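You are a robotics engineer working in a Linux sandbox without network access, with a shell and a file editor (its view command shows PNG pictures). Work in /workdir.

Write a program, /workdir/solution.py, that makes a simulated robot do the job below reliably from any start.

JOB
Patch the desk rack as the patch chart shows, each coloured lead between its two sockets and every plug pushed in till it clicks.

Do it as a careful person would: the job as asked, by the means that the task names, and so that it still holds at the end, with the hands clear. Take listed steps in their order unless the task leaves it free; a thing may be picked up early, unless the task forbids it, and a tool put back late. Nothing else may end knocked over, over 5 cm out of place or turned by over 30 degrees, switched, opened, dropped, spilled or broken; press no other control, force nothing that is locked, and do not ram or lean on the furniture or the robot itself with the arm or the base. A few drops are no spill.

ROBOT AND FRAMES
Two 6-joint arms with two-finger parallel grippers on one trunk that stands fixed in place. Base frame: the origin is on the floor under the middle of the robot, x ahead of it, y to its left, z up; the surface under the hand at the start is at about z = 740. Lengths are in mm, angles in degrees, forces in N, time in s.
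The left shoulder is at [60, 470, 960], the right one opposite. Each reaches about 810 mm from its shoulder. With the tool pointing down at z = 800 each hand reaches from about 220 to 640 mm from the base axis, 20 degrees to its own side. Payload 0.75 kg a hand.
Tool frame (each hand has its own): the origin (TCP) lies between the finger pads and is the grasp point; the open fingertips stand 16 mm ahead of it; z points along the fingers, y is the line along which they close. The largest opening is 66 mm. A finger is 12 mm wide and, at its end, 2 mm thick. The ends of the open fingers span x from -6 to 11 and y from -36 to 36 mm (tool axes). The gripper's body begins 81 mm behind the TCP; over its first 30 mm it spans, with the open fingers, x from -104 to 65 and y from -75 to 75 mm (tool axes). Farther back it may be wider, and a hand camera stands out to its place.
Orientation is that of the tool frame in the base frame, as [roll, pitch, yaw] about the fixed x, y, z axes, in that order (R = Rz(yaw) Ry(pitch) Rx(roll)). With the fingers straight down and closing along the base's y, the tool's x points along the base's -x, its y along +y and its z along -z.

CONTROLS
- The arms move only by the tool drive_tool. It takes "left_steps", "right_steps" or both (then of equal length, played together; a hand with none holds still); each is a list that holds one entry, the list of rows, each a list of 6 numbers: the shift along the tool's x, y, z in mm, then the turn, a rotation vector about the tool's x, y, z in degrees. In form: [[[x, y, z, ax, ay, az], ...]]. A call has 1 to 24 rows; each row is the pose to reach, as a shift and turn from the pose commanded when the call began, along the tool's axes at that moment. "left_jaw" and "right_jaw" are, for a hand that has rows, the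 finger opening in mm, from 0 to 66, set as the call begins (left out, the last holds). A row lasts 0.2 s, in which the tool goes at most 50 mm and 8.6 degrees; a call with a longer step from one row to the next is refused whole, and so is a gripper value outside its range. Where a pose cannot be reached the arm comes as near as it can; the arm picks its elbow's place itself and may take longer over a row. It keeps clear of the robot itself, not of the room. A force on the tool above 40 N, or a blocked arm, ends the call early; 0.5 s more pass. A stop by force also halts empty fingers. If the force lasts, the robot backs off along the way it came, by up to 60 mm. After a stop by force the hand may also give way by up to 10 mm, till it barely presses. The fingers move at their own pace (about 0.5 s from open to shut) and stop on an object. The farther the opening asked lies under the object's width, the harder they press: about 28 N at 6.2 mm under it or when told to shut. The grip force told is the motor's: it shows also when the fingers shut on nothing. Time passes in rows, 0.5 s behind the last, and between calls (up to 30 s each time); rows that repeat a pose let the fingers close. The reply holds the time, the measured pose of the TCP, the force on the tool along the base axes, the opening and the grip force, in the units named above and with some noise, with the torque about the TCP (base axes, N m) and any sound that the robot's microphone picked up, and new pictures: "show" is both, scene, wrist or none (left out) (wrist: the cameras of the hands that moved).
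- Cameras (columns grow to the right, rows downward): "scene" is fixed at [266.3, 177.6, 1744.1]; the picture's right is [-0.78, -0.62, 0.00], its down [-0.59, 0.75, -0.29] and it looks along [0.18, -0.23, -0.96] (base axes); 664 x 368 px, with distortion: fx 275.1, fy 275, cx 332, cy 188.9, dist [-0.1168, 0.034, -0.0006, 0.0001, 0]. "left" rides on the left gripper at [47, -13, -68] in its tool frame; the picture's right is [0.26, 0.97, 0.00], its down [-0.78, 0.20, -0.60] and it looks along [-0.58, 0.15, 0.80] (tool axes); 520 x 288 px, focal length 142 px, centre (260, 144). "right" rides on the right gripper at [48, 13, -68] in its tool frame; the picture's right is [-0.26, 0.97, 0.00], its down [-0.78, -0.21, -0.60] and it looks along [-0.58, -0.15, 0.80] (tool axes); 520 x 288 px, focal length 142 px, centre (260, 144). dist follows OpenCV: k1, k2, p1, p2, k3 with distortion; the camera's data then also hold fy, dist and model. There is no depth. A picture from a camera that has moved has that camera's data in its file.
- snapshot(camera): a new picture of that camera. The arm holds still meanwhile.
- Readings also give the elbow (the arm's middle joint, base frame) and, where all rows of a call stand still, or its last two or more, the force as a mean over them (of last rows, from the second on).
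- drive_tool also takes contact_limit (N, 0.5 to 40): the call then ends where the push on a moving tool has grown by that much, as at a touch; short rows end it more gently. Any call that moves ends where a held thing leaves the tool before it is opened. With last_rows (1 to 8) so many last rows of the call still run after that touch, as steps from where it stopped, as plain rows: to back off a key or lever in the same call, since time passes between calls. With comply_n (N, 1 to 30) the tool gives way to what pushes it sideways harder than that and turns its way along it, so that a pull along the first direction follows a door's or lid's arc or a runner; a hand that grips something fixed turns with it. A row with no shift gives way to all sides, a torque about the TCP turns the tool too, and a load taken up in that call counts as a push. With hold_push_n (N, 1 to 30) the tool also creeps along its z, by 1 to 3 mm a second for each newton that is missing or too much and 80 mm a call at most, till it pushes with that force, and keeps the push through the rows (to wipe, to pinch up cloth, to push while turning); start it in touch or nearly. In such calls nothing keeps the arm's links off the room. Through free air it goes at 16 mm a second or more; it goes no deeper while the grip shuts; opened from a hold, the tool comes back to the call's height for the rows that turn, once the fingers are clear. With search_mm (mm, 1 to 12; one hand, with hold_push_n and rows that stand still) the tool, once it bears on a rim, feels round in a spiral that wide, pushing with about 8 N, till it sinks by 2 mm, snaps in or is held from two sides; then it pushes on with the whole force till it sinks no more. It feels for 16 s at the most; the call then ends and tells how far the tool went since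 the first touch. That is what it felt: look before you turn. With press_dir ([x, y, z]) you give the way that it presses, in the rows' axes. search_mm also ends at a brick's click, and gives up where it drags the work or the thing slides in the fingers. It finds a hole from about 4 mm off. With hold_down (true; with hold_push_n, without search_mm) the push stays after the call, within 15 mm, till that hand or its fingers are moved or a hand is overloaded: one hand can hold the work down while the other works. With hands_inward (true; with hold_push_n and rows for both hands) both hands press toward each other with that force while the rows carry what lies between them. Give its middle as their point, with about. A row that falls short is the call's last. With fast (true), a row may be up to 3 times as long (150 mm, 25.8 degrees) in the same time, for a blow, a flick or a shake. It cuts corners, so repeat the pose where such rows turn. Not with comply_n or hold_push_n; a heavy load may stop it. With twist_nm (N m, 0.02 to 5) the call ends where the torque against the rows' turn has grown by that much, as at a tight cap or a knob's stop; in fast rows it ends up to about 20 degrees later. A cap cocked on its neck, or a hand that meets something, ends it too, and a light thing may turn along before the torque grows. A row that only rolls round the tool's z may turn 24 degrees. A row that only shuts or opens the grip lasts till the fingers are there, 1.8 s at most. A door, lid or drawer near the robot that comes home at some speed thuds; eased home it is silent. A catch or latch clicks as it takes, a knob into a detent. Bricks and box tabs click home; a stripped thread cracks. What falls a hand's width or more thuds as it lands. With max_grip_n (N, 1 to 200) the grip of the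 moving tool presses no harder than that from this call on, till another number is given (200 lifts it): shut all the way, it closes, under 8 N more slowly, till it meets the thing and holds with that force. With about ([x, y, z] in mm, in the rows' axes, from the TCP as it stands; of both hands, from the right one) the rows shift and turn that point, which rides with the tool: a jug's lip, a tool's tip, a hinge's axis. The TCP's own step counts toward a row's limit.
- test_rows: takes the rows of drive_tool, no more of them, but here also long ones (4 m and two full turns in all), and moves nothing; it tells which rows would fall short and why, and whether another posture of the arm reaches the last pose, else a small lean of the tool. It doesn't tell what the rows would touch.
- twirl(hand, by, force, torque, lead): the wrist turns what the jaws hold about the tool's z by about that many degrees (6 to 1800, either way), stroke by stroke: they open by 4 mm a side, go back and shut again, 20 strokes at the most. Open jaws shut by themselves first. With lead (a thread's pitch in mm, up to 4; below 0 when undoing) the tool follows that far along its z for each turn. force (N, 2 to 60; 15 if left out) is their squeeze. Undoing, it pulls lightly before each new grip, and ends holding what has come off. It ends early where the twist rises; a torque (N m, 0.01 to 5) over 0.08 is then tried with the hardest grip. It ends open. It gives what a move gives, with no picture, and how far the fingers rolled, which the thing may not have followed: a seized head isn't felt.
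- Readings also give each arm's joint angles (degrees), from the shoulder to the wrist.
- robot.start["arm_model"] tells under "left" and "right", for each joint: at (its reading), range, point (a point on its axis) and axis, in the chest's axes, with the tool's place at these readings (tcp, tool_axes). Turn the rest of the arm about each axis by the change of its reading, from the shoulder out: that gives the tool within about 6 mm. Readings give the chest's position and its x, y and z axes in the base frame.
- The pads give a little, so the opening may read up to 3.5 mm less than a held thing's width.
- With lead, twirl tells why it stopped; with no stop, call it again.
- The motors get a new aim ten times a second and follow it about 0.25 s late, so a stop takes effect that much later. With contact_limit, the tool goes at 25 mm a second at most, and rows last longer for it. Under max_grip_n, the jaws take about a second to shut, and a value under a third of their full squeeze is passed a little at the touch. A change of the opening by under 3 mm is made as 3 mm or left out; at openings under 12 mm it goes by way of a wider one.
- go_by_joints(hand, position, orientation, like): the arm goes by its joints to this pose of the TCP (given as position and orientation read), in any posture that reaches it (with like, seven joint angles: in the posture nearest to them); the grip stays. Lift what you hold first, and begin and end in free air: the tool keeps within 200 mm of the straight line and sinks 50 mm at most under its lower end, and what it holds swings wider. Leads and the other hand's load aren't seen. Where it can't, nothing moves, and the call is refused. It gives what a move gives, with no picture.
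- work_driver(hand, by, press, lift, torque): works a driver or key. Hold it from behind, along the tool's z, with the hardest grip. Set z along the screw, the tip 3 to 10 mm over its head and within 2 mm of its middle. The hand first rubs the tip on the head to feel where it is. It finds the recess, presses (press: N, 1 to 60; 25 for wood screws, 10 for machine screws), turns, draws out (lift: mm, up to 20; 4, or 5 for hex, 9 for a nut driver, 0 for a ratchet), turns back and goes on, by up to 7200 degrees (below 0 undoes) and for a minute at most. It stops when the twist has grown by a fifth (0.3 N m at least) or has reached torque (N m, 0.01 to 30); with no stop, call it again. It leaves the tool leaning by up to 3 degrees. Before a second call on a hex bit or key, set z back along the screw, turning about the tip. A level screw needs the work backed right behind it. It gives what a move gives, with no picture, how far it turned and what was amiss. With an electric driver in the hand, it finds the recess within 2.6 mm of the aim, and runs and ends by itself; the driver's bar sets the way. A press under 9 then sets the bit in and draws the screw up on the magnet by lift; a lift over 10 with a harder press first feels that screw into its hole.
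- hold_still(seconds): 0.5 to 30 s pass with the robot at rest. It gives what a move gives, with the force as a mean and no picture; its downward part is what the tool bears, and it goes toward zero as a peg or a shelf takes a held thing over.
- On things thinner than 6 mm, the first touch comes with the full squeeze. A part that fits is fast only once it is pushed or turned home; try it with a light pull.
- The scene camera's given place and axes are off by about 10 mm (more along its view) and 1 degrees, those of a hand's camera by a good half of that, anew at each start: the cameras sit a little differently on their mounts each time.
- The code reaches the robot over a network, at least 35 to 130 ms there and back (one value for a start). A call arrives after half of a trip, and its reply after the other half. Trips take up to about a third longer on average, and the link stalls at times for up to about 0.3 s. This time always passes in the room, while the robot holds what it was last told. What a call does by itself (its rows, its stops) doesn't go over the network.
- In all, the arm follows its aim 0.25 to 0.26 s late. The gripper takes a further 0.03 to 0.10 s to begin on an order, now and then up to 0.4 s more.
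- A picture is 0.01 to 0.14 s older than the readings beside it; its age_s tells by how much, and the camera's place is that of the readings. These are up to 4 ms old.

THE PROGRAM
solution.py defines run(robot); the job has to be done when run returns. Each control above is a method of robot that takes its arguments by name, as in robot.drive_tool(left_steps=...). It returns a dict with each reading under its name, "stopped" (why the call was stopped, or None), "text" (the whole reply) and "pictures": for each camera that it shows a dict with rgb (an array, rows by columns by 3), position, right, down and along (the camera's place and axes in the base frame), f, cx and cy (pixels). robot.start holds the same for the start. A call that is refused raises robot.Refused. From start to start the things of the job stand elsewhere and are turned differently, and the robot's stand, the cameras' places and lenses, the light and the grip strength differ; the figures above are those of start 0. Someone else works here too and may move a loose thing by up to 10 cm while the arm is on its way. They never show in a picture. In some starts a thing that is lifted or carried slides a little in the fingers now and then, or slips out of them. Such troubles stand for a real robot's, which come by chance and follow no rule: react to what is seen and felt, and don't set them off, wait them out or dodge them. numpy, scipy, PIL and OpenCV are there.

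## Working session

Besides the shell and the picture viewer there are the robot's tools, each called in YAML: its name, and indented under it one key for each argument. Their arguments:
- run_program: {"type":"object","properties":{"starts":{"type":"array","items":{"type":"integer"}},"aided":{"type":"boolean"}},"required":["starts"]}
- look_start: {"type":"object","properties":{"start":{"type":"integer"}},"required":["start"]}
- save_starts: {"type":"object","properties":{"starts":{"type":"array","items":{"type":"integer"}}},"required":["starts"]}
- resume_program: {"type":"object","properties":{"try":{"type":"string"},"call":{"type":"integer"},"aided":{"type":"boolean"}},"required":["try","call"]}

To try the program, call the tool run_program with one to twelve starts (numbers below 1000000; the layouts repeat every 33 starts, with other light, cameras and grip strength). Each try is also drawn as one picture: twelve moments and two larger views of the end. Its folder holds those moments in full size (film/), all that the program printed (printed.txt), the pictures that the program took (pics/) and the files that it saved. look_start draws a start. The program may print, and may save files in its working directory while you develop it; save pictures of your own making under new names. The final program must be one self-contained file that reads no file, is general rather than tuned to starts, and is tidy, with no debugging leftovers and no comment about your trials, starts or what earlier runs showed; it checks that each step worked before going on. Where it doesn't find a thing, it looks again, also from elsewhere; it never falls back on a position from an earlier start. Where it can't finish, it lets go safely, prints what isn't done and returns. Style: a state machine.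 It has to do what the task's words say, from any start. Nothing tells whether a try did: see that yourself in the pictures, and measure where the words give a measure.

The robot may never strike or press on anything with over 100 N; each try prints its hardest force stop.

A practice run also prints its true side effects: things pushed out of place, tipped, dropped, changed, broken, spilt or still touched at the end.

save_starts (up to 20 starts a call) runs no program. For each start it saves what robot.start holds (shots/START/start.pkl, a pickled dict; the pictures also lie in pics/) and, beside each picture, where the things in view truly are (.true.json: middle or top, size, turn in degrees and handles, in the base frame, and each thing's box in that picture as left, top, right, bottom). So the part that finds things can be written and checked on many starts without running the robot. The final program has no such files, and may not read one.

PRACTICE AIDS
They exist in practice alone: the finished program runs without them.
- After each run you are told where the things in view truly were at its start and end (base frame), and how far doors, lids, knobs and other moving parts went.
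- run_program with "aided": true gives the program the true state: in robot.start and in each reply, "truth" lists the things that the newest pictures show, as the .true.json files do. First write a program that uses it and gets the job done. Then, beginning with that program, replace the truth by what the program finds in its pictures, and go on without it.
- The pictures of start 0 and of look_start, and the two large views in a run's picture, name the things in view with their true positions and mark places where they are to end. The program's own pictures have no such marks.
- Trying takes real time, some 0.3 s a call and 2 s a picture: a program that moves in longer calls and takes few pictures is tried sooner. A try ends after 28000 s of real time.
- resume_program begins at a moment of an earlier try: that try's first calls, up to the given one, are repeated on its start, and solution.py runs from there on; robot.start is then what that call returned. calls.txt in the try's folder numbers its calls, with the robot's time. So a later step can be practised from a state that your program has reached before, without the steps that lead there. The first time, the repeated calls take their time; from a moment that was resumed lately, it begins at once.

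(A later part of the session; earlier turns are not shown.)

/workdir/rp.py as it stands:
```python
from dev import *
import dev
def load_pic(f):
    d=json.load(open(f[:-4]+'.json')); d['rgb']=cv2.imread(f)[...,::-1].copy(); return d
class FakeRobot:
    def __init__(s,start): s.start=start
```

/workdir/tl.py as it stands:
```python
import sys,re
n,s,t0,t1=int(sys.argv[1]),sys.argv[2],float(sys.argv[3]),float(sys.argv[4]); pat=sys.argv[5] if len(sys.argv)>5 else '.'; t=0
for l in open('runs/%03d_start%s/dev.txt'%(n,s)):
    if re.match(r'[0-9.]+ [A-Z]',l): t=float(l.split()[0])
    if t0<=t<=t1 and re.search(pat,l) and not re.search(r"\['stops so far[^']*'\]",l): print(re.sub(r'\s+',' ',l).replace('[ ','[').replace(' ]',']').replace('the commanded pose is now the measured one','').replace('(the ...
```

```bash
cd /workdir; cat src/i_arm.py src/g_kinematics.py src/h_errors.py; cat devlog.py
```

```text
# ---------------------------------------------------------------- one arm

FRICTION = np.array([0.2, 0.95, 0.4, 0.45, 0.25, 0.45])     # half the band in which a joint sticks, degrees
SAG = np.array([0.0, 0.5, 0.1, 0.0, 0.1, 0.0])              # how far a joint hangs beyond its command, degrees
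STIFFNESS = np.array([2.5, 6.0, 6.0, 1.5, 2.5, 0.5])        # N m a degree


class Interrupted(Exception):
    """A move ended before its last row, or there is no way to make it."""


class OutOfReach(Interrupted):
    """The arm fell short of a row."""


class Arm:
    """Moves in the desk frame. The joints stick and sag, so each command leads its aim by a learnt amount."""

    def __init__(self, robot, hand):
        self.robot, self.hand = robot, hand
        self.kinematics = Kinematics(robot.start, hand)
        self.side = self.kinematics.side
        self.take(robot.start)
        droop = self.q[[1, 2, 4]].sum() - 180.0
        self.command = self.q - np.array([self.q[0] - self.q[5], 0.7 * droop, 0.15 * droop, self.q[3], 0.15 * droop, 0])
        self.bias, self.band = -SAG, FRICTION
        self.mount = self.errors = None
        self.clicked = self.sees_rack = False

    def take(self, reply):
        self.reply = reply
        self.reading = Pose(reply[self.hand + "_position"], Rotation.from_euler(
            "xyz", reply[self.hand + "_orientation"], degrees=True).as_matrix())
        self.q = self.kinematics.follow(self.reading, np.array(reply[self.hand + "_joint angles"])[JOINTS])
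        self.width = reply[self.hand + "_gripper_width"]
        self.force = np.array(reply[self.hand + "_ft_force"])
        self.pictures = dict(reply.get("pictures") or {})

    @property
    def tool(self):
        return self.errors.tool(self.q)

    def posture(self, pose):
        """The strain of the best posture for a pose of the tool, and roughly its readings."""
        ideal = self.errors.base(self.errors.state).inv() @ pose
        best = np.inf, None
        for bent in (1, -1):
            q = self.kinematics.solve(ideal, bent)
            if q is None:
                break
            q -= self.errors.state[Errors.OFFSET]
            best = min(best, (self.kinematics.strain(q), q), key=lambda entry: entry[0])
        return best

    def joints_for(self, pose, q):
        """Readings close to given ones at which the tool truly is at a pose."""
        for _ in range(3):
            q = self.kinematics.follow(self.kinematics.pose(q) @ self.errors.tool(q).inv() @ pose, q)
        return q

    def call(self, control, command, arguments):
        """Use a control that ends at a joint command, unless it is stopped."""
        try:
            self.take(control(**arguments))
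        except self.robot.Refused as refusal:
            raise Interrupted(str(refusal))
        self.command = command
        self.clicked |= any(word in line for line in self.reply["text"].splitlines() if "heard" in line
                            for word in ("snap", "click"))
        if self.reply["stopped"] or "out of reach" in self.reply["text"]:
            self.command, self.bias = self.q, -SAG
            raise Interrupted(self.reply["stopped"]) if self.reply["stopped"] else OutOfReach("out of reach")

    def play(self, commands, jaw=None, show=False):
        """Send joint commands as rows, split where a step is too long for one."""
        path = [self.command]
        for q in commands:
            step = self.kinematics.pose(q).minus(self.kinematics.pose(path[-1]))
            parts = int(max(np.linalg.norm(step[:3]) / 44, np.linalg.norm(step[3:]) / 7.6)) + 1
            path += list(np.linspace(path[-1], q, parts + 1)[1:])
        for first in range(1, len(path), 24):
            part = path[first:first + 24]
            origin = self.kinematics.pose(self.command).inv()
            rows = [(origin @ self.kinematics.pose(q)).minus(Pose(0 * Z)).tolist() for q in part]
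            arguments = {self.hand + "_steps": [rows]}
            if jaw is not None:
                arguments[self.hand + "_jaw"] = float(jaw)
            if show and first + 24 >= len(path):
                arguments["show"] = "wrist"
            self.call(self.robot.drive_tool, part[-1], arguments)

    def hop(self, q):
        """Go by the joints alone, which gets past a straight wrist."""
        pose = self.kinematics.pose(q)
        self.call(self.robot.go_by_joints, q, dict(
            hand=self.hand, position=pose.p.tolist(), like=np.insert(q, 2, 0.0).tolist(),
            orientation=Rotation.from_matrix(pose.R).as_euler("xyz", degrees=True).tolist()))

    def relax(self, jaw=None, rows=3, show=False):
        """Stay put with the motors slack."""
        self.play([self.q + self.bias] * rows, jaw, show)

    def glide(self, path, jaw=None, show=False, learn=True):
        """Go along a joint path with the friction made up for, ease into its end, and leave the motors slack."""
        start, end = self.q, path[-1]
        before = path[-2] if len(path) > 1 else start
        if np.abs(end - before).max() > 1.0:
            path = path[:-1] + [end + share * (before - end) for share in (0.35, 0.1, 0.0)]
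        at, way, commands = start, np.zeros(6), []
        for q in path:
            moving = np.abs(q - at) > 0.025
            way, at = np.where(moving, np.sign(q - at), way), np.where(moving, q, at)
            commands.append(q + self.bias + way * self.band)
        self.play(commands + [commands[-1]] * 2 + [end + self.bias], jaw, show)
        if learn:
            short = self.kinematics.least_step(end, self.reading.p, self.kinematics.pose(end).minus(self.reading),
                                               np.array([1, 1, 1, 3, 3, 3]))
            stuck = (np.abs(self.q - start) < 0.03) & (np.abs(end - start) > 0.04)
            short = (np.clip(short, -0.5, 0.5) + 0.06 * way * stuck) * np.abs(way)
            self.bias = self.bias + 0.45 * short
            self.band = np.clip(self.band + 0.25 * short * way, 0.3 * FRICTION, 2.0 * FRICTION)

    def route(self, start, end, pace=35.0):
        """A joint path on which the TCP goes straight while the wrist's joints turn evenly."""
        a, b = self.kinematics.pose(start).p, self.kinematics.pose(end).p
        count = int(max(np.linalg.norm(b - a) / pace, np.abs(end - start).max() / 7)) + 1
        return [self.kinematics.place(a + (b - a) * t, start + (end - start) * t)
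                for t in np.arange(1, count + 1) / count]

    def lines(self, q, poses, pace):
        """A joint path from q on which the tool goes in straight lines through some poses."""
        path = [q]
        for pose in poses:
            origin = self.errors.tool(path[-1])
            step = pose.minus(origin)
            count = int(max(np.linalg.norm(step[:3]), 3 * np.linalg.norm(step[3:])) / pace) + 1
            for t in np.arange(1, count + 1) / count:
                path.append(self.joints_for(origin.moved(t * step), path[-1]))
        return path[1:]

    def go(self, pose, *onward, work=None, jaw=None, show=False, pace=35.0):
        """Go through free air to a pose and straight on, in the posture that suits the pose of the work to come."""
        q = self.posture(work or pose)[1]
        if q is None:
            raise Interrupted("out of reach")
        q = self.lines(self.joints_for(work or pose, q), [pose], 15.0)[-1]
        rest = [q] * len(onward) + self.lines(q, onward, 9.0)
        try:
            self.glide(self.route(self.q, q, pace) + rest, jaw, show)
        except OutOfReach:
            if abs(self.q[4]) > 12:
                raise
            self.hop(q + self.bias)
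            self.glide([q] + rest, jaw, show)

    def slide(self, *poses, pace=10.0, jaw=None, show=False, learn=True):
        """Go in straight lines through some poses."""
        self.glide(self.lines(self.q, poses, pace), jaw, show, learn)

    def settle(self, pose, point, weight, within, tries=4):
        """Nudge the joints till a point of the tool is where the pose has it, each axis counted by its weight."""
        for left in range(tries, -1, -1):
            step = np.r_[pose(point) - self.tool(point), pose.minus(self.tool)[3:]]
            off = np.linalg.norm(step[:3] * weight)
            if off < within or not left:
                return off
            self.glide([self.q + self.kinematics.least_step(self.q, self.reading(point), step, np.r_[weight, 1, 1, 1])])

    def press(self, pose, point, force):
        """Hold a pose while pushing toward the rack through a point of the tool, making up for the joints' give."""
        q = self.joints_for(pose, self.q)
        way = np.sign(self.joints_for(pose.shifted(3 * X), q) - q)
        torque = force * np.degrees(self.kinematics.jacobian(q, self.kinematics.pose(q)(point))[0]) / 1000
        self.play([q + self.bias + way * self.band + torque / STIFFNESS] * 3)

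    def picture(self):
        """The hand camera's picture of this moment."""
        if self.hand not in self.pictures:
            self.play([self.command], show=True)
        return Picture(self.pictures.pop(self.hand))

    def calibrate_mount(self, picture):
        """Find where the camera truly sits from a picture of the open fingers. Returns whether that worked."""
        self.mount, share = fit_mount(picture, self.reading.inv() @ picture.pose, self.width)
        return share > 0.75

    def look(self, picture=None):
        """Take a picture, and learn from the rack in it where the hand truly is."""
        picture = picture or self.picture()
        picture.block_fingers(self.mount)
        self.errors.arrive(self.q)
        expected = self.errors.expect(self.q, self.mount)
        seen, after, value, share = track_rack(picture, *expected[:2])
        self.sees_rack = value > 12 and share > 0.2
        if self.sees_rack:
            self.errors.learn(expected, seen, after)
        picture.camera = self.tool @ self.mount
        return picture


# ---------------------------------------------------------------- the arms' kinematics

JOINTS = [0, 1, 3, 4, 5, 6]
HOPELESS = 100.0        # the cost of what can't be done
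FLANGE = np.array([[0.0, 0, 1], [0, 1, 0], [-1, 0, 0]])


def tool_axes(yaw=0.0, lean=30.0, roll=0.0):
    """Fingers down and leaning forward along the heading, the camera on top, rolled about the heading."""
    return rot(yaw * Z) @ rot(roll * X) @ rot(-lean * Y) @ np.diag([1.0, -1, -1])


class Kinematics:
    """A shoulder that turns and nods, an elbow and a three-axis wrist; the right arm mirrors the left."""

    def __init__(self, start, hand):
        model = start["arm_model"][hand]
        chest = Pose(start["chest position"], np.array(start["chest axes"]).T)
        shoulder, elbow, wrist, tcp = chest([model["point"][1], model["point"][3], model["point"][5], model["tcp"]])
        self.side = 1.0 if hand == "left" else -1.0
        self.mirror = np.diag([1.0, self.side, 1.0])
        self.shoulder = shoulder
        self.upper, self.fore, self.palm = np.linalg.norm([elbow - shoulder, wrist - elbow, tcp - wrist], axis=1)
        self.crook = np.degrees(np.arccos((elbow - shoulder)[2] / self.upper)) - model["at"][1]
        self.low, self.high = np.array(model["range"])[JOINTS].T

    def chain(self, q):
        """The tool's pose, and each joint's axis and a point on it."""
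        turn = rot(-q[0] * Z)
        elbow = self.upper * turn @ rot((q[1] + self.crook) * Y) @ Z
        fore = turn @ rot((q[1] + q[2] - 90) * Y)
        wrist = elbow + self.fore * fore[:, 0]
        twist = fore @ rot(-q[3] * X)
        palm = twist @ rot(q[4] * Y)
        tool = self.mirror @ palm @ rot(-q[5] * X) @ FLANGE @ self.mirror
        axes = self.side * np.array([-Z, turn[:, 1], turn[:, 1], -fore[:, 0], twist[:, 1], -palm[:, 0]]) @ self.mirror
        points = np.array([0 * Z, 0 * Z, elbow, wrist, wrist, wrist]) @ self.mirror + self.shoulder
        return Pose(points[-1] + self.palm * tool[:, 2], tool), axes, points

    def pose(self, q):
        return self.chain(q)[0]

    def jacobian(self, q, point=None):
        """Shift (mm) of a point on the tool and turn (degrees) for each degree of each joint."""
        pose, axes, points = self.chain(q)
        lever = (pose.p if point is None else point) - points
        return np.vstack([np.radians(np.cross(axes, lever)).T, axes.T])

    def solve(self, pose, bent=1):
        """Joint angles for a pose with the wrist bent to the given side, or None if it is out of reach."""
        wrist = self.mirror @ (pose.p - self.palm * pose.R[:, 2] - self.shoulder)
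        span = np.linalg.norm(wrist)
        if span >= self.upper + self.fore:
            return None
        at_shoulder = np.degrees(np.arccos((self.upper ** 2 + span ** 2 - self.fore ** 2) / (2 * self.upper * span)))
        bend = np.degrees(np.arccos((span ** 2 - self.upper ** 2 - self.fore ** 2) / (2 * self.upper * self.fore)))
        q = np.array([np.degrees(np.arctan2(-wrist[1], wrist[0])),
                      np.degrees(np.arccos(wrist[2] / span)) - at_shoulder - self.crook, bend + self.crook, 0, 0, 0])
        fore = rot(-q[0] * Z) @ rot((q[1] + q[2] - 90) * Y)
        rest = fore.T @ self.mirror @ pose.R @ self.mirror @ FLANGE.T
        q[3] = -np.degrees(np.arctan2(bent * rest[1, 0], -bent * rest[2, 0]))
        q[4] = bent * np.degrees(np.arccos(np.clip(rest[0, 0], -1, 1)))
        last = (rot(-q[3] * X) @ rot(q[4] * Y)).T @ rest
        q[5] = -np.degrees(np.arctan2(last[2, 1], last[1, 1]))
        return q

    def strain(self, q):
        """How ill a posture suits fine work: a stretched elbow, a straight or twisted wrist, a joint near its stop,
        a hand against the trunk."""
        bend, twist = q[2] - self.crook, q[3] + q[5]
        turn, upper, fore = np.radians([q[0], q[1] + self.crook, q[1] + q[2]])
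        ahead = (self.upper * np.sin(upper) + self.fore * np.sin(fore)) * np.cos(turn)
        above = self.upper * np.cos(upper) + self.fore * np.cos(fore)
        beyond = max(17 - bend, *(self.low + 8 - q), *(q - self.high + 8), -290 - twist, twist + 20,
                     min(188 - ahead, 195 - ahead - 0.6 * above, 90 - above))
        if beyond > 0:
            return HOPELESS + beyond
        return (max(40 - bend, 0) / 16) ** 2 + (max(22 - abs(q[4]), 0) / 14) ** 2 + (q[3] / 130) ** 4

    def least_step(self, q, point, step, weight):
        """The smallest change of the joints that about gives a weighted step of the tool at a point."""
        jacobian = self.jacobian(q, point) * weight[:, None]
        return np.linalg.solve(jacobian.T @ jacobian + np.eye(6), jacobian.T @ (step * weight))

    def follow(self, pose, q):
        """Joint angles near q for a pose; close to the straight wrist, it gives up a little orientation."""
        start, q = np.array(q, float), np.array(q, float)
        weight = np.array([1, 1, 1, 2, 2, 2.0])
        for _ in range(12):
            jacobian = self.jacobian(q) * weight[:, None]
            error = pose.minus(self.pose(q)) * weight
            step = np.linalg.solve(jacobian.T @ jacobian + 2e-3 * np.eye(6), jacobian.T @ error + 2e-3 * (start - q))
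            q = np.clip(q + step * min(1.0, 20.0 / (np.abs(step).max() + 1e-9)), self.low + 3, self.high - 3)
            if np.abs(step).max() < 0.005:
                break
        return q

    def place(self, point, q):
        """Joint angles that bring the TCP to a point with the wrist's angles as in q."""
        q = np.array(q, float)
        for _ in range(12):
            jacobian = self.jacobian(q)[:3, :3]
            step = np.linalg.solve(jacobian.T @ jacobian + 0.05 * np.eye(3), jacobian.T @ (point - self.pose(q).p))
            q[:3] += step * min(1.0, 15.0 / (np.abs(step).max() + 1e-9))
            q[2] = max(q[2], self.crook + 8)
            if np.abs(step).max() < 0.005:
                break
        return q



class Errors:
    """What lies between an arm's readings and where its tool is in the desk frame: a Kalman filter.

    Its state holds the shoulder's misplacement, each joint's offset, sag and passing error, and the
    hand's misplacement on the wrist."""

    BASE, OFFSET, SAG, PASSING, HAND = slice(0, 6), slice(6, 12), slice(12, 18), slice(18, 24), slice(24, 30)
    PASSING_SPREAD = np.array([0.06, 0.06, 0.1, 0.25, 0.15, 0.15])

    def __init__(self, kinematics, origin, spread):
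        self.kinematics = kinematics
        self.origin = np.array(origin, float)
        self.state = np.zeros(30)
        self.cover = np.diag(np.r_[[spread] * 3, 0.2, 0.2, 0.2, 1, 1, 1, 3, 3, 3, 0.01, 0.3, 0.3, 0.3, 0.3, 0.3,
                                   self.PASSING_SPREAD, 1, 1, 1, 0.5, 0.5, 0.5] ** 2)
        self.last = None

    def joints(self, q, state):
        pose, axes, points = self.kinematics.chain(q)
        mass = pose([10, 0, -110])
        lever = np.cross(axes, mass - points)[:, 2] / np.array([1, 400, 300, 100, 100, 100])
        return q + state[self.OFFSET] + state[self.SAG] * lever + state[self.PASSING]

    def base(self, state):
        """The base frame's pose in the desk frame."""
        shoulder = Pose(self.kinematics.shoulder)
        return shoulder.moved(state[self.BASE]).shifted(-self.origin) @ shoulder.inv()

    def tool(self, q, state=None):
        """The tool's true pose in the desk frame at these readings."""
        state = self.state if state is None else state
        return self.base(state) @ self.kinematics.pose(self.joints(q, state)) @ Pose(0 * Z).moved(state[self.HAND])

    def arrive(self, q):
        """Let the passing errors fade with the way the joints have come."""
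        if self.last is not None:
            keep = np.ones(30)
            keep[self.PASSING] = 0.95 * np.exp(-np.linalg.norm(q - self.last) / 60.0)
            self.state *= keep
            self.cover *= np.outer(keep, keep)
            self.cover[self.PASSING, self.PASSING] += np.diag((1 - keep[self.PASSING] ** 2) * self.PASSING_SPREAD ** 2)
        self.last = np.array(q)

    def expect(self, q, mount):
        """The camera's pose, its covariance, and its slope with respect to the state."""
        camera = self.tool(q) @ mount
        slope = np.stack([(self.tool(q, self.state + 0.01 * e) @ mount).minus(camera) * 100 for e in np.eye(30)], 1)
        return camera, slope @ self.cover @ slope.T + np.diag([0.25, 0.25, 0.25, 0.08, 0.08, 0.08]) ** 2, slope

    def learn(self, expected, seen, after):
        """Take in the camera's pose and covariance as they are after looking at the rack."""
        camera, before, slope = expected
        gain = self.cover @ slope.T @ np.linalg.inv(before)
        self.state = self.state + gain @ seen.minus(camera)
        self.cover = self.cover - gain @ (before - after) @ gain.T


import pickle, time as _time
LOGS=[]
np.set_printoptions(suppress=True,precision=2,linewidth=200)
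def plain(x):
    if isinstance(x,Pose): return (x.p,x.R)
    if isinstance(x,dict): return {a:plain(b) for a,b in x.items()}
    return x
CUR={'state':'','job':None,'arm':None,'looks':0}
def LOG(arm,kind,pics=None,**k):
    rep={a:b for a,b in arm.reply.items() if a!='pictures'}
    LOGS.append(plain(dict(kind=kind,state=CUR['state'],h=arm.hand,q=arm.q.copy(),rep=rep,pics=pics,mount=arm.mount,tool=arm.tool if arm.errors else None,**k)))
def P(*a):
    open('dev.txt','a').write(' '.join(str(x) for x in a)+'\n')
def _wrap(owner,name,after):
    f=getattr(owner,name) if owner else globals()[name]
    def g(*a,**k):
        r=f(*a,**k); after(r,*a,**k); return r
    g.__name__=name
    setattr(owner,name,g) if owner else globals().__setitem__(name,g)
def _take(r,arm,reply):
    if hasattr(arm,'errors'):
        CUR['arm']=arm
        ex=[l for l in reply['text'].split('\n') if not l.startswith(('left','right','chest','time','stops so far'))]
        if ex: P('    !',reply['time'],ex)
        LOG(arm,'take')
_wrap(Arm,'take',_take)
_wrap(Arm,'glide',lambda r,arm,path,*a,**k:LOG(arm,'glide',target=path[-1],bias=arm.bias,band=arm.band,command=arm.command))
def _look(r,arm,*a):
    CUR['looks']+=1; r.n=CUR['looks']
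    LOG(arm,'look',pics=arm.reply['pictures'][arm.hand],camera=r.camera,n=r.n,sees=arm.sees_rack,seated=set(CUR['job'].filled),origin=arm.errors.origin,ekf=arm.errors.state)
    if CUR['state'] in('calibrate',): P('  look',r.n,arm.hand,arm.sees_rack,CUR.get('track'))
_wrap(Arm,'look',_look)
_wrap(None,'track_rack',lambda r,*a:CUR.__setitem__('track',(round(r[2]),round(float(r[3]),2))))
def _rec(r,pic,prior,colour,spread):
    arm=CUR['arm']; p=r[0]; it=arm.tool.inv()@p
    LOG(arm,'plug',plug=p,prior=prior,colour=colour,n=pic.n,like=r.likeness,agree=r.agreeing,spread=spread)
    P('  see',pic.n,CUR['track'],colour,'like %.2f'%r.likeness,r.agreeing,'tip',p.p,'ax',np.array([yaw_of(p),np.degrees(p.R[2,0])]),'inhand',it.p,np.degrees([it.R[1,0],np.arctan2(it.R[2,0],it.R[0,0])]),'w',arm.width)
_wrap(None,'recognise_plug',_rec)
_wrap(Arm,'settle',lambda r,arm,pose,point,*a:P('  settle %.2f'%r,arm.tool(point)-pose(point),'q',arm.q))
def _press(r,arm,pose,point,force):
    j=CUR['job']; P('  press',force,(arm.tool@j.held).p-SOCKETS[j.socket],'F',arm.force,arm.width,arm.clicked)
_wrap(Arm,'press',_press)
def _first(loose,job,needed):
    LOG(CUR['arm'],'loose',loose=[(c,plain(p)) for c,p in loose],views=[p.n for p in CUR['job'].pictures])
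    P('  loose',[p.n for p in CUR['job'].pictures],' '.join('%s(%.0f,%.0f,%.0f)'%(c[0],*p.p[:2],yaw_of(p)) for c,p in loose))
_wrap(Job,'find_all',_first)
#SCRIPT
_wrap(Planner,'first_step',lambda r,pl,ends,w:LOG(CUR['arm'],'plan',ends=[tuple(e) for e in ends],step=r))
_wrap(Arm,'hop',lambda r,arm,q:P('  hop',q,arm.q))
_wrap(None,'way_out',lambda r,*a:P('  way_out',r))
_wrap(None,'cable_grip',lambda r,*a:P('  cable_grip',r and (r.p,yaw_of(r))))
_wrap(None,'free_spot',lambda r,arm,pics,c,plug,held,y,yaw,f:P('  free_spot',y,r and ((r@held).p,round(yaw_of(r@held)))))
def _state(name):
    f=getattr(Job,name)
    def g(self):
        CUR['state']=name; CUR['job']=self; m=self; t=CUR['arm'].reply['time'] if CUR['arm'] else 0
        extra=''
        if name in('approach','grasp','drag'): extra='%s %s->%d cost %.2f obs %.2f behind %d spot %s at %s yaw %.0f'%(m.arm.hand,m.colour,m.socket,m.grip.cost,m.grip.obstruction,m.grip.behind,m.spot if m.spot is None else round(m.spot),m.plug.p[:2],yaw_of(m.plug))
        if name in('push','back_out') and self.held: extra='tip %s F %s roll %d'%((m.arm.tool@self.held).p-SOCKETS[m.socket],m.arm.force,self.roll)
        P(t,name.upper(),extra)
        try: return f(self)
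        except Interrupted as e: P('  INTERRUPTED',e); raise
    g.__name__=name; setattr(Job,name,g)
for _n in 'find_rack read_chart survey approach grasp lay_down withdraw carry enter back_out push release recover inspect regrip finish calibrate clear_view lift drag put_back'.split():
    if hasattr(Job,_n): _state(_n)
_wrap(Job,'setback',lambda r,self,why,state:P('  FAIL',why))
_wrap(None,'read_dots',lambda r,p:P('  dots',p.n,''.join('RYBWG-'[k] if v>0.9 else 'rybwg_'[k] if v>0 else '?' for k,v in zip(r.argmax(1),r.max(1)))))
_wrap(None,'find_chart',lambda r,p:P('  chart',r[0].minus(p.camera),'%.2f'%r[1]))
_wrap(None,'fit_mount',lambda r,*a:P('  mount %.2f'%r[1]))
_wrap(None,'way_up',lambda r,tool,held,f:P('  way_up',r,'bite %.1f'%bite(held)))
_run=run
def print(*a):
    if a[0].startswith(('All','Not')): __import__('builtins').print(a[0][:150])
def run(robot):
    t=_time.process_time()
    if 'IDS' in globals(): CUR['start']=IDS[min(IDS,key=lambda k:np.linalg.norm(np.array(k)-robot.start['right_position']))]
    try: _run(robot)
    finally:
        P('cpu',_time.process_time()-t); pickle.dump(LOGS,open('log.pkl','wb'))
```

```bash
cd /workdir; python tl.py 15 12 640 830 | cut -c1-220 | grep -v "  see" | head -120; ls runs | tail -3; ls runs/015* | head -20
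```

```text
640.1 SURVEY 
 loose [113, 114] g(-28,-244,41) w(-29,-65,-11) 
645.9 APPROACH right white->10 cost 0.01 obs 0.00 behind 42 spot -105 at [-28.65 -64.74] yaw -11 
 see 115 (35, 0.29) white like 0.85 80 tip [-29.12 -65.97 6.17] ax [-11.52 -1.21] inhand [11.1 0.57 81.08] [-0.07 31.25] w 66.1 
652.9 GRASP right white->10 cost 0.01 obs 0.00 behind 42 spot -105 at [-29.12 -65.97] yaw -12 
 see 116 (17, 0.24) white like 0.86 81 tip [-29.35 -65.32 6.49] ax [-11.35 -1.37] inhand [31.41 0.4 46.59] [-0.01 31.1] w 23.9 
 see 117 (14, 0.23) white like 0.80 82 tip [-29.37 -64.55 6.47] ax [-11.17 -1.36] inhand [39.11 0.77 32.98] [-0.13 31.65] w 23.9 
660.9 LIFT 
 way_up [0 0 0] bite 6.7 
 see 118 (36, 0.29) white like 0.69 59 tip [-30.1 -65.56 58.95] ax [-11.26 -1.05] inhand [39.2 -0.24 32.73] [-0.05 31.28] w 12.5 
663.6 LAY_DOWN 
 free_spot -105.0 (array([-61.55, -126.58, 6.98]), -23) 
670.4 WITHDRAW 
673.7 SURVEY 
 loose [119, 120] g(-28,-242,43) w(-58,-140,-35) 
678.2 APPROACH right green->7 cost 3.36 obs 0.60 behind 42 spot None at [-28.36 -242.43] yaw 43 
 see 121 (24, 0.35) green like 0.94 77 tip [-28.09 -242.09 7.31] ax [41.84 1.68] inhand [19.48 -11.65 80.67] [1.1 22.77] w 66.1 
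685.4 GRASP right green->7 cost 3.25 obs 0.60 behind 42 spot None at [-28.09 -242.09] yaw 42 
 see 122 (32, 0.51) green like 0.95 82 tip [-28.04 -243.45 5.82] ax [41.9 -0.98] inhand [34.54 -1.45 46.52] [0.04 24.95] w 23.9 
 see 123 (27, 0.5) green like 0.96 83 tip [-28.19 -243.3 6.25] ax [42.12 -0.55] inhand [40.72 0.16 31.77] [-0.1 24.66] w 23.9 
694.5 LIFT 
 way_up [-10 8 0] bite 3.2 
 see 124 (32, 0.47) green like 0.74 55 tip [-40.96 -233.72 63.41] ax [42.52 1.36] inhand [41.54 0.11 30.24] [0.4 22.52] w 12.2 
697.9 CARRY 
702.5 ENTER 
 see 125 (27, 0.3) green like 0.79 58 tip [-20.07 -51.19 34.06] ax [-0.02 0.55] inhand [41.64 0.22 30.08] [0.46 22.22] w 12.2 
 see 126 (26, 0.32) green like 0.81 55 tip [-13.66 -51.73 32.41] ax [0.23 0.13] inhand [41.68 0.15 29.96] [0.36 22.03] w 12.2 
 see 127 (29, 0.31) green like 0.81 55 tip [-6.89 -49.44 34.01] ax [0.07 -0.36] inhand [41.59 0.06 30.21] [0.25 22.45] w 12.2 
 settle 0.66 [-1.24 0.56 0.16] q [52.23 46.76 73.33 -23.53 49.75 -114.63] 
709.2 PUSH tip [6.69 0.1 -0.02] F [-4.7 -5.2 -1.7] roll 0 
 press 5 [7.92 -0.15 0.05] F [-4.6 -2.1 0.3] 12.2 False 
 press 9 [10.26 -0.58 0.75] F [-9.9 -3.3 0.7] 12.2 False 
 press 13 [14.75 -1.08 2.01] F [-16.1 -6.5 -0.3] 12.2 False 
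 press 16 [16.45 -0.5 1.55] F [-18.6 -3.7 1.8] 12.2 False 
 press 18.5 [20.72 -0.62 1.42] F [-17.6 -3.2 -0.2] 12.2 False 
 ! 716.2 ['heard: snap'] 
 press 21 [25.47 -0.13 1.13] F [-25.6 -6. 1.6] 12.2 True 
716.2 RELEASE 
 see 128 (26, 0.24) green like 0.94 72 tip [20.75 -47.19 29.49] ax [1.92 -3.79] inhand [39.21 -2.22 62.01] [-2.33 26.44] w 24.3 
 see 128 (26, 0.24) green like 0.92 71 tip [20.57 -46.99 28.34] ax [2.06 -4.6] inhand [38.59 -2.4 63.01] [-2.45 27.26] w 24.3 
721.0 WITHDRAW 
723.5 SURVEY 
 loose [129, 130] w(-57,-140,-35) 
729.0 APPROACH right white->10 cost 0.01 obs 0.00 behind 42 spot None at [-56.91 -139.69] yaw -35 
 see 131 (28, 0.31) white like 0.88 76 tip [-58.5 -140.49 6.52] ax [-35.59 -0.19] inhand [10.01 2.5 80.36] [0.89 30.16] w 66.1 
734.1 GRASP right white->10 cost 1.87 obs 1.87 behind 42 spot None at [-58.5 -140.49] yaw -36 
 see 132 (24, 0.3) white like 0.64 57 tip [-59.54 -138.52 8.48] ax [-34.16 -5.45] inhand [30.01 -1.03 44.77] [-1.19 35.54] w 23.9 
 see 133 (23, 0.3) white like 0.84 68 tip [-58.77 -137.67 6.36] ax [-34.47 -2.11] inhand [39.72 0.01 33.4] [0.53 26.52] w 23.9 
 FAIL the fingers don't get down round it 
740.9 WITHDRAW 
744.1 SURVEY 
 loose [134, 135] w(-57,-140,-35) 
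749.1 APPROACH right white->10 cost 1.38 obs 0.78 behind 66 spot None at [-57.24 -139.76] yaw -35 
 see 136 (22, 0.26) white like 0.87 80 tip [-58.58 -135.76 6.66] ax [-34.53 -2.31] inhand [31.44 1.78 89.65] [0.17 32.25] w 66.1 
754.4 DRAG right white->10 cost 5.48 obs 5.07 behind 57 spot None at [-58.58 -135.76] yaw -35 
 cable_grip (array([-197.78, -58.68, 18.14]), np.float64(-18.807908568163217)) 
 INTERRUPTED out of reach 
 FAIL drag ended early: out of reach 
762.1 RECOVER 
762.1 WITHDRAW 
764.9 SURVEY 
 loose [138, 139] w(-58,-139,-34) 
770.0 APPROACH right white->10 cost 1.47 obs 0.87 behind 66 spot None at [-57.54 -139.5] yaw -34 
 see 140 (23, 0.27) white like 0.85 80 tip [-58.52 -135.18 6.72] ax [-34.43 -2.69] inhand [32.15 0.79 88.46] [0.39 32.31] w 65.7 
775.0 DRAG right white->10 cost 5.86 obs 5.45 behind 57 spot None at [-58.52 -135.18] yaw -34 
 cable_grip (array([-190.94, -63.74, 16.99]), np.float64(-16.321560088092195)) 
 INTERRUPTED out of reach 
 FAIL drag ended early: out of reach 
781.0 RECOVER 
781.0 WITHDRAW 
783.8 SURVEY 
 loose [142, 143] w(-58,-140,-36) 
788.4 APPROACH right white->10 cost 1.40 obs 0.80 behind 66 spot None at [-57.72 -140.12] yaw -36 
 see 144 (19, 0.26) white like 0.83 82 tip [-58.82 -139.79 6.6] ax [-35.05 -2.59] inhand [33.49 -1.57 87.12] [-1.03 32.59] w 65.7 
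793.5 DRAG right white->10 cost 5.93 obs 5.53 behind 57 spot None at [-58.82 -139.79] yaw -35 
 cable_grip (array([-197.31, -61.42, 18.14]), np.float64(-19.335576254916504)) 
 INTERRUPTED out of reach 
 FAIL drag ended early: out of reach 
801.2 RECOVER 
801.2 WITHDRAW 
804.0 SURVEY 
 loose [146, 147] w(-57,-140,-35) 
809.0 APPROACH right white->10 cost 1.47 obs 0.86 behind 66 spot None at [-57.15 -139.78] yaw -35 
 see 148 (21, 0.26) white like 0.88 81 tip [-58.77 -138.11 6.88] ax [-34.82 -2.3] inhand [34.66 -2.72 86.82] [-0.14 32.23] w 65.7 
814.2 DRAG right white->10 cost 6.04 obs 5.64 behind 57 spot None at [-58.77 -138.11] yaw -35 
 cable_grip (array([-196.43, -59.29, 16.99]), np.float64(-21.715183320616212)) 
 INTERRUPTED out of reach 
 FAIL drag ended early: out of reach 
820.8 RECOVER 
820.8 WITHDRAW 
823.5 SURVEY 
823.5 INSPECT 
 see 150 (29, 0.2) red like 0.95 67 tip [21.73 310.75 33.24] ax [0.31 1.01] inhand [30.92 -10.79 95.34] [-0.02 28.31] w 66.1 
 see 150 (29, 0.2) red like 0.94 69 tip [21.52 312.75 42.92] ax [2.72 12.43] inhand [35.58 -11.05 86.62] [-0.32 16.55] w 66.1 
826.3 INSPECT 
 see 151 (34, 0.2) red like 0.93 71 tip [21.85 244.28 32.49] ax [0.22 0.5] inhand [25.08 -12.68 96.4] [0.08 29.37] w 66.1 
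 see 151 (34, 0.2) red like 0.93 69 tip [22.06 244.41 33.2] ax [0.69 3.09] inhand [25.62 -12.68 95.89] [0.07 26.74] w 66.1 
828.8 INSPECT 
 see 152 (34, 0.19) yellow like 0.97 71 tip [21.9 176.1 33.25] ax [1.07 1.97] inhand [28.74 -9.45 95.34] [-0.45 27.67] w 66.1 
 see 152 (34, 0.19) yellow like 0.96 71 tip [22.11 176.47 35.05] ax [2.02 6.57] inhand [29.84 -9.51 93.84] [-0.61 22.96] w 66.1 
015_start7
015_start8
015_start9
runs/015_start10:
calls.txt
dev.txt
film
film.png
log.pkl
pics
printed.txt
solution.py

runs/015_start11:
calls.txt
dev.txt
film
film.png
log.pkl
pics
printed.txt
solution.py
```

```bash
cd /workdir; cat tl.py tv.py lg.py; cat src/a_geometry.py src/b_picture.py src/c_rack.py | head -330
```

```text
import sys,re
n,s,t0,t1=int(sys.argv[1]),sys.argv[2],float(sys.argv[3]),float(sys.argv[4]); pat=sys.argv[5] if len(sys.argv)>5 else '.'; t=0
for l in open('runs/%03d_start%s/dev.txt'%(n,s)):
    if re.match(r'[0-9.]+ [A-Z]',l): t=float(l.split()[0])
    if t0<=t<=t1 and re.search(pat,l) and not re.search(r"\['stops so far[^']*'\]",l): print(re.sub(r'\s+',' ',l).replace('[ ','[').replace(' ]',']').replace('the commanded pose is now the measured one','').replace('(the readings are from after the stop)','')[:190])
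"""top views of the surveys: tv.py RUN START "n,n,.." ymax ymin cols"""
from lg import *
def top(L,n,y1,y0,s=1.0):
    K=looks(L); out=None
    w=int((y1-y0)*s); h=int(350*s); best=np.full((h,w),1e9); out=np.zeros((h,w,3),np.float32)
    for m in (n,n+1):
        p=pic_of(K[m]); im,free=rectify(p,p.camera,[20,y1,4],[0,-1/s,0],[-1/s,0,0],w,h)
        d=np.abs(y1-np.arange(w)/s-p.camera.p[1])[None]+1000*(~free)
        out[d<best]=im[d<best]; best=np.minimum(best,d)
    return label(np.clip(out[...,::-1],0,255).astype(np.uint8).copy(),'%d %s'%(n,K[n]['rep']['time']))
if __name__=='__main__':
    a=sys.argv; ims=[]
    for part in a[2].split('/'):
        s,ns=part.split(':'); L=loadrun(int(a[1]),int(s))
        ims+=[top(L,n,float(a[3]),float(a[4]),float(a[6]) if len(a)>6 else 1.0) for n in eval('['+ns+']')]
    mont(ims,int(a[5]))
from rp import *
def load(run):
    L=pickle.load(open(glob.glob(f'runs/{run}*/log.pkl')[0] if '_' in run else run,'rb')) if not run.endswith('pkl') else pickle.load(open(run,'rb'))
    return L
def loadrun(n,s): return pickle.load(open(f'runs/{n:03d}_start{s}/log.pkl','rb'))
def looks(L): return {e['n']:e for e in L if e['kind']=='look'}
def pic_of(e,hide=False):
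    p=Picture(e['pics']); p.block_fingers(Pose(*e['mount'])); p.camera=Pose(*e['camera']); p.n=e['n']
    if hide:
        for s in e['seated']: mask_plug(p,in_socket(s,HOME_DEPTH),True)
    return p
def label(im,t): cv2.putText(im,str(t),(4,14),0,.5,(0,0,0),3);cv2.putText(im,str(t),(4,14),0,.5,(255,255,255),1); return im
def show(L,ns,cols=3,s=1.0,crop=None,marks=True):
    K=looks(L); ims=[]
    for n in ns:
        e=K[n]; p=pic_of(e); im=bgr(p,s)
        F=[f for f in L if f['kind']=='plug' and f['n']==n]
        if F and marks: dots(im,plug_pixels(p,Pose(*F[0]['plug']),*PLUG_EDGES[:3]),s,r=.7)
        if crop: im=im[int(crop[1]*s):int(crop[3]*s),int(crop[0]*s):int(crop[2]*s)].copy()
        ims.append(label(im,f"{n} {e['state']} {e['rep']['time']}"))
    mont(ims,cols)
if __name__=='__main__':
    a=sys.argv; show(loadrun(int(a[1]),int(a[2])),eval('['+a[3]+']'),int(a[4]),float(a[5]),eval(a[6]) if len(a)>6 else None)
from collections import Counter, defaultdict, namedtuple
from functools import lru_cache
from itertools import product
from math import copysign, exp

import cv2
import numpy as np
from scipy.optimize import least_squares
from scipy.spatial.transform import Rotation

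X, Y, Z = np.eye(3)
HANDS = ("left", "right")


# ---------------------------------------------------------------- geometry

def rot(vector):
    """Matrix of a rotation vector in degrees."""
    return cv2.Rodrigues(np.radians(np.asarray(vector, float)))[0]


def unrot(matrix):
    """Rotation vector in degrees of a matrix."""
    return np.degrees(Rotation.from_matrix(matrix).as_rotvec())


def unit(v):
    return v / (np.linalg.norm(v, axis=-1, keepdims=True) + 1e-12)


def wrap(angle):
    return (angle + 180.0) % 360.0 - 180.0


def heading(yaw):
    return np.array([np.cos(np.radians(yaw)), np.sin(np.radians(yaw)), 0.0])


def yaw_of(pose):
    return np.degrees(np.arctan2(pose.R[1, 0], pose.R[0, 0]))


class Pose:
    """A rigid frame: its origin p and its axes, the columns of R."""

    def __init__(self, p, R=np.eye(3)):
        self.p = np.array(p, float)
        self.R = np.array(R, float)

    def __matmul__(self, other):
        return Pose(self.p + self.R @ other.p, self.R @ other.R)

    def __call__(self, points):
        return np.asarray(points, float) @ self.R.T + self.p

    def inv(self):
        return Pose(-self.R.T @ self.p, self.R.T)

    def moved(self, step):
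        """Shifted by step[:3] and turned about its origin by step[3:]."""
        return Pose(self.p + step[:3], rot(step[3:]) @ self.R)

    def shifted(self, shift):
        return Pose(self.p + shift, self.R)

    def minus(self, other):
        """The step that moves the other pose onto this one."""
        return np.r_[self.p - other.p, unrot(self.R @ other.R.T)]


def robust_fit(residual, start, scale, prior, rounds=6):
    """Gauss-Newton with Cauchy weights and a Gaussian prior round zero (spreads or a covariance).

    Returns the parameters, their covariance and the residuals."""
    x = np.array(start, float)
    pull = np.linalg.inv(prior if np.ndim(prior) == 2 else np.diag(np.square(prior)))
    r = residual(x)
    jacobian = np.stack([(residual(x + 0.01 * e) - r) / 0.01 for e in np.eye(len(x))], 1)
    for k in range(rounds):
        weight = 1.0 / (1.0 + (r / (scale * max(1.0, 4.0 - k))) ** 2)
        normal = jacobian.T @ (jacobian * weight[:, None]) + pull
        x -= np.linalg.solve(normal, jacobian.T @ (weight * r) + pull @ x)
        r = residual(x)
    return x, np.linalg.inv(normal), r


def best_of_swarm(score, spread, rounds=9, size=400):
    """Cross-entropy search round zero; score takes a batch of parameter rows."""
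    rng = np.random.default_rng(0)
    spread = np.asarray(spread, float)
    mean, root = np.zeros(len(spread)), np.diag(spread)
    for k in range(rounds):
        swarm = mean + rng.normal(size=(size * (4 if k == 0 else 1), len(spread))) @ root.T
        swarm[0] = mean
        values = score(swarm)
        elite = swarm[np.argsort(-values)[:size // 10]]
        offsets = elite - mean
        mean = elite.mean(0)
        root = np.linalg.cholesky(0.5 * offsets.T @ offsets / len(elite)
                                  + 0.7 * np.cov(elite.T) + np.diag(0.004 * spread) ** 2)
    return mean, float(score(mean[None])[0])


# ---------------------------------------------------------------- pictures

WOOD = np.array([180.0, 148.0, 115.0])
PAINTS = {
    "wood": [(180, 148, 115), (115, 90, 66), (75, 52, 34)],
    "dark": [(28, 27, 27), (62, 62, 64)],
    "white": [(235, 235, 235), (150, 147, 142)],
    "cream": [(228, 216, 172), (150, 135, 100)],
    "red": [(205, 55, 48), (110, 26, 22)],
    "yellow": [(240, 205, 45), (170, 135, 20)],
    "blue": [(50, 90, 210), (68, 90, 138), (36, 46, 76)],
    "green": [(50, 150, 60), (78, 148, 98), (42, 80, 48)],
}
PAINT = {name: k for k, name in enumerate(PAINTS)}
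LEAD_COLOURS = ("red", "yellow", "blue", "white", "green")


def colour_features(rgb):
    rgb = np.asarray(rgb, np.float32)
    total = rgb.sum(-1) + 45.0
    r, g, b = (rgb[..., k] for k in range(3))
    return np.stack([(r - g) / total * 38.0, (b - g) / total * 30.0, np.log(total) * 3.0], -1)


class Picture:
    """A camera picture. The camera's frame (right, down, along) is pose as the robot gives it, and camera
    as it truly is in the desk frame."""

    def __init__(self, data):
        self.rgb = np.asarray(data["rgb"], np.float32)
        axes = np.stack([data["right"], data["down"], data["along"]], 1)
        self.pose = Pose(data["position"], Rotation.from_matrix(axes).as_matrix())
        self.focal = np.array([data["f"], data.get("fy", data["f"])])
        self.centre = np.array([data["cx"], data["cy"]]) - 0.5
        self.dist = data.get("dist")
        self.size = np.array(self.rgb.shape[1::-1])
        self.blocked = np.zeros(self.rgb.shape[:2], np.uint8)
        self.rgb = self._balanced()
        self.camera = self._paints = None

    def _balanced(self):
        """The picture with the desk's wood brought to its standard colour."""
        pixels = self.rgb[::3, ::3].reshape(-1, 3) + 1.0
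        ratio = np.log(pixels[:, ::2] / pixels[:, 1:2])
        lit = pixels[:, 1] > 70
        middle = np.log(WOOD[::2] / WOOD[1])
        for reach in (0.13, 0.08, 0.06):
            wood = lit & (np.abs(ratio - middle).max(1) < reach)
            if wood.mean() < 0.02:
                return self.rgb
            middle = np.median(ratio[wood], 0)
        green = np.percentile(pixels[wood, 1], 60)
        return self.rgb * (WOOD / (green * np.exp([middle[0], 0.0, middle[1]]))).astype(np.float32)

    @property
    def paints(self):
        """For each paint, a map of how surely a pixel has it."""
        if self._paints is None:
            features = colour_features(cv2.GaussianBlur(self.rgb, (0, 0), 0.6))
            cost = np.stack([np.min([((features - colour_features(c)) ** 2).sum(-1) for c in shades], 0)
                             for shades in PAINTS.values()])
            odds = np.exp(cost.min(0) - cost)
            self._paints = (odds / odds.sum(0)).astype(np.float32)
        return self._paints

    def pixel(self, local):
        """Pixels of points given in the camera's frame."""
        depth = local[..., 2:]
        xy = local[..., :2] / np.maximum(depth, 1.0)
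        if self.dist is not None:
            k1, k2, p1, p2, k3 = self.dist
            x, y = np.clip(xy[..., 0], -3, 3), np.clip(xy[..., 1], -3, 3)
            r = x * x + y * y
            grow = 1 + r * (k1 + r * (k2 + r * k3))
            xy = np.stack([x * grow + 2 * p1 * x * y + p2 * (r + 2 * x * x),
                           y * grow + p1 * (r + 2 * y * y) + 2 * p2 * x * y], -1)
        return np.where(depth > 1.0, xy * self.focal + self.centre, -1e4)

    def project(self, camera, points):
        return self.pixel((points - camera.p) @ camera.R)

    def free(self, uv, margin=2.0):
        """Whether pixels lie in the picture and aren't hidden by the hand."""
        inside = ((uv >= margin) & (uv <= self.size - 1 - margin)).all(-1)
        col, row = np.moveaxis(np.clip(np.rint(uv), 0, self.size - 1).astype(int), -1, 0)
        return inside & (self.blocked[row, col] == 0)

    def block_fingers(self, mount):
        """Mark what the fingers hide: what is dark grey below the line through their tips."""
        a, b = self.project(mount, np.array([[10.0, -30, 17], [10, 30, 17]]))
        rows, cols = np.indices(self.blocked.shape)
        smooth = cv2.blur(self.rgb, (3, 3))
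        grey = (smooth.max(-1) < 125) & (np.ptp(smooth, axis=-1) < 22)
        grey &= rows - a[1] > (cols - a[0]) * (b[1] - a[1]) / (b[0] - a[0])
        _, parts = cv2.connectedComponents(cv2.morphologyEx(grey.astype(np.uint8), cv2.MORPH_OPEN, np.ones((5, 5))))
        fingers = np.isin(parts, parts[-40:]) & (parts > 0)
        self.blocked = cv2.dilate(fingers.astype(np.uint8), np.ones((5, 5)))

    def paint_at(self, paint, uv):
        col, row = np.moveaxis(np.clip(np.rint(uv), 0, self.size - 1).astype(int), -1, 0)
        return self.paints[paint, row, col]


def sample(image, uv):
    """Bilinear samples of an image at an array of pixels."""
    flat = np.asarray(uv, np.float32).reshape(-1, 2)
    count = len(flat)
    flat = np.concatenate([flat, np.zeros((-count % 1024, 2), np.float32)]).reshape(-1, 1024, 2)
    values = cv2.remap(image, flat, None, cv2.INTER_LINEAR, borderMode=cv2.BORDER_REPLICATE)
    return values.reshape(-1, *image.shape[2:])[:count].reshape(*uv.shape[:-1], *image.shape[2:])


def find_edges(picture, uv, normal, reach, ridge, group, breadth=1.0, known=None):
    """Search along each normal for a step in colour or, where ridge is set, a dark line.

    Steps of one group share their change of colour, unless it is known. Returns the offsets in pixels and their strengths."""
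    pace = 0.5
    offsets = np.arange(-reach - 2.0, reach + 2.01, pace)
    along = normal[:, ::-1] * [1, -1]
    grid = uv[:, None] + offsets[:, None] * normal[:, None]
    breadth = np.broadcast_to(breadth, len(uv))[:, None, None]
    profile = sum(sample(picture.rgb, grid + k * breadth * along[:, None]) for k in (-1, 0, 1)) / 3
    slope = 0.5 * (profile[:, 5:-3] - profile[:, 3:-5] + profile[:, 6:-2] - profile[:, 2:-6])
    change = profile[:, -4:].mean(1) - profile[:, :4].mean(1)
    for g in np.unique(group):
        change[group == g] = np.median(change[group == g], 0)
    if known is not None:
        change = np.where(known.any(1, keepdims=True), known, change)
    grey = profile.mean(-1)
    hollow = 0.5 * (grey[:, 1:-7] + grey[:, 7:-1]) - 0.25 * (grey[:, 3:-5] + 2 * grey[:, 4:-4] + grey[:, 5:-3])
    response = np.where(ridge[:, None], 1.5 * hollow, np.einsum("nkc,nc->nk", slope, unit(change)))
    peak = np.clip(response.argmax(1), 1, response.shape[1] - 2)
    before, best, after = (response[np.arange(len(uv)), peak + k] for k in (-1, 0, 1))
    is_peak = (best >= before) & (best >= after) & (best > 0)
    fraction = np.clip(0.5 * (after - before) / np.maximum(2 * best - before - after, 1e-6), -0.5, 0.5)
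    return offsets[peak + 4] + fraction * pace, np.where(is_peak, best, 0.0)


def edge_spread(strength):
    """Standard error in pixels of an edge of this strength."""
    return np.hypot(0.25, 4.0 / np.maximum(strength, 1.0))



# ---------------------------------------------------------------- the rack
# Desk frame: origin on the desk under the middle of the rack's face, x into the rack, y to the left.

RACK_TOP, RACK_DEPTH, DESK_FRONT = 69.6, 58.9, -300.0
SEAMS = np.array([391.2, 278.7, 142.15, -142.15, -278.7, -391.2])
MODULES = (("red", 335.3, 10), ("white", 210.3, 13), ("blue", 0.0, 31), ("green", -210.3, 13), ("cream", -335.3, 10))
SOCKETS = np.array([(-3.15, y, 33.85) for y in (360.2, 310.4, 244.45, 176.15, 100, 50, 0,
                                                -50, -100, -176.15, -244.45, -310.4, -360.2)])

# Kinds of marks. Two probes lie across a mark, inside and outside it (mm); its inside may be known to be dark;
# it is used from a least scale on (pixels per mm), with a worth in the search and a weight in the fit.
OUTLINE, SILL, SEAM, VENT, VENT_END, SCREW, LAMP, RIM, NUT = range(9)
INSIDE, OUTSIDE, DARK, LEAST, WORTH, WEIGHT = np.array([
    (-1.5, 1.5, 0, 0.1, 1.0, 0.75),
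    (-1.5, 1.5, 1, 0.1, 1.0, 0.6),
    (-2.5, 2.5, 0, 0.2, 2.0, 0.5),
    (0.0, 3.0, 1, 0.55, 0.0, 1.0),
    (-1.5, 1.5, 1, 0.5, 0.0, 0.65),
    (0.0, 3.5, 1, 0.4, 2.0, 0.9),
    (0.0, 3.5, 0, 0.4, 1.0, 0.0),
    (-1.8, 1.7, 1, 0.45, 6.0, 0.9),
    (-2.3, 2.7, 0, 0.2, 3.0, 0.0)]).T


def rack_marks():
    """Points on the rack's marks: place, direction along and across the edge, kind, and the mark they belong to."""
    rows = []

    def add(points, along, across, kind):
        mark = rows[-1][-1] + 1 if rows else 0
        rows.extend([*point, *a, *b, kind, mark] for point, a, b in zip(*np.broadcast_arrays(points, along, across)))

    def add_ring(centre, radius, count, kind):
        outward = np.array([rot(360 / count * k * X) @ Y for k in range(count)])
        add(centre + radius * outward, np.cross(X, outward), outward, kind)

    for (_, centre, slots), left, right in zip(MODULES, SEAMS, SEAMS[1:]):
        for ys in np.linspace(left - 8, right + 8, slots // 4 * 5).reshape(-1, 5):
            add([(-0.65, y, RACK_TOP) for y in ys], Y, X, OUTLINE)
            add([(RACK_DEPTH, y, RACK_TOP) for y in ys], Y, X, OUTLINE)
            add([(0, y, 6) for y in ys], Y, X + Z, OUTLINE)
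            add([(-2.1, y, 0) for y in ys], Y, -X - Z, SILL)
        vents = centre + (np.arange(slots) - (slots - 1) / 2) * 8.01
        add([(x, y, RACK_TOP) for y in vents for x in (18, 30, 42)], X, Y, VENT)
        add([(11.9, y, RACK_TOP) for y in vents], Y, -X, VENT_END)
        add([(47.9, y, RACK_TOP) for y in vents], Y, X, VENT_END)
        for y in (left - 6.9, right + 6.9):
            for z in (11.4, 63.9):
                add_ring((-0.5, y, z), 0, 4, SCREW)
        for y in (-12, -4, 4, 12):
            add_ring((-0.7, centre + y, 13.8), 0, 4, LAMP)
    for y in SEAMS[1:-1]:
        for half in (0, 30):
            add([(x + half, y, RACK_TOP) for x in np.linspace(5, 25, 4)], X, Y, SEAM)
            add([(0, y, z + half) for z in np.linspace(13, 33, 4)], Z, Y, SEAM)
    for socket in SOCKETS:
        add_ring(socket, 3.43, 12, RIM)
        add_ring(socket * [0.5, 1, 1], 7.5, 8, NUT)
    rows = np.array(rows)
    return rows[:, :3], rows[:, 3:6], rows[:, 6:9], rows[:, 9].astype(int), rows[:, 10].astype(int)


RACK_MARKS = rack_marks()


def search_rack(picture, desk_z):
    """Where in the base frame the rack's colours show best in a picture of the whole desk."""
    rows = []
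    for (paint, _, _), left, right in zip(MODULES, SEAMS, SEAMS[1:]):
        for y in np.arange(right + 6, left - 5, 16):
            rows += [(x, y, RACK_TOP, PAINT[paint]) for x in (5, 55)]
            rows += [(-15, y, 0, PAINT["wood"]), (RACK_DEPTH + 10, y, RACK_TOP, PAINT["wood"])]
    rows = np.array(rows)
    origins = np.array([(x, y, desk_z) for x in np.arange(380, 720, 6.0) for y in np.arange(-280, 280, 6.0)])
    uv = picture.project(picture.pose, origins[:, None] + rows[:, :3])
    return origins[np.argmax((picture.paint_at(rows[:, 3].astype(int), uv) * picture.free(uv, 0)).sum(1))]


def mark_pixels(picture, camera):
    """For each point of the marks: its pixel, its normal, its scale across the edge, and whether it can be made out."""
    points, along, across, kind, _ = RACK_MARKS
    uv = picture.project(camera, points)
    tangent = picture.project(camera, points + along) - uv
```

```bash
cd /workdir; python lg.py 15 12 "130,131,132,133,136,137" 2 1.6
```

```text
(no output)
```

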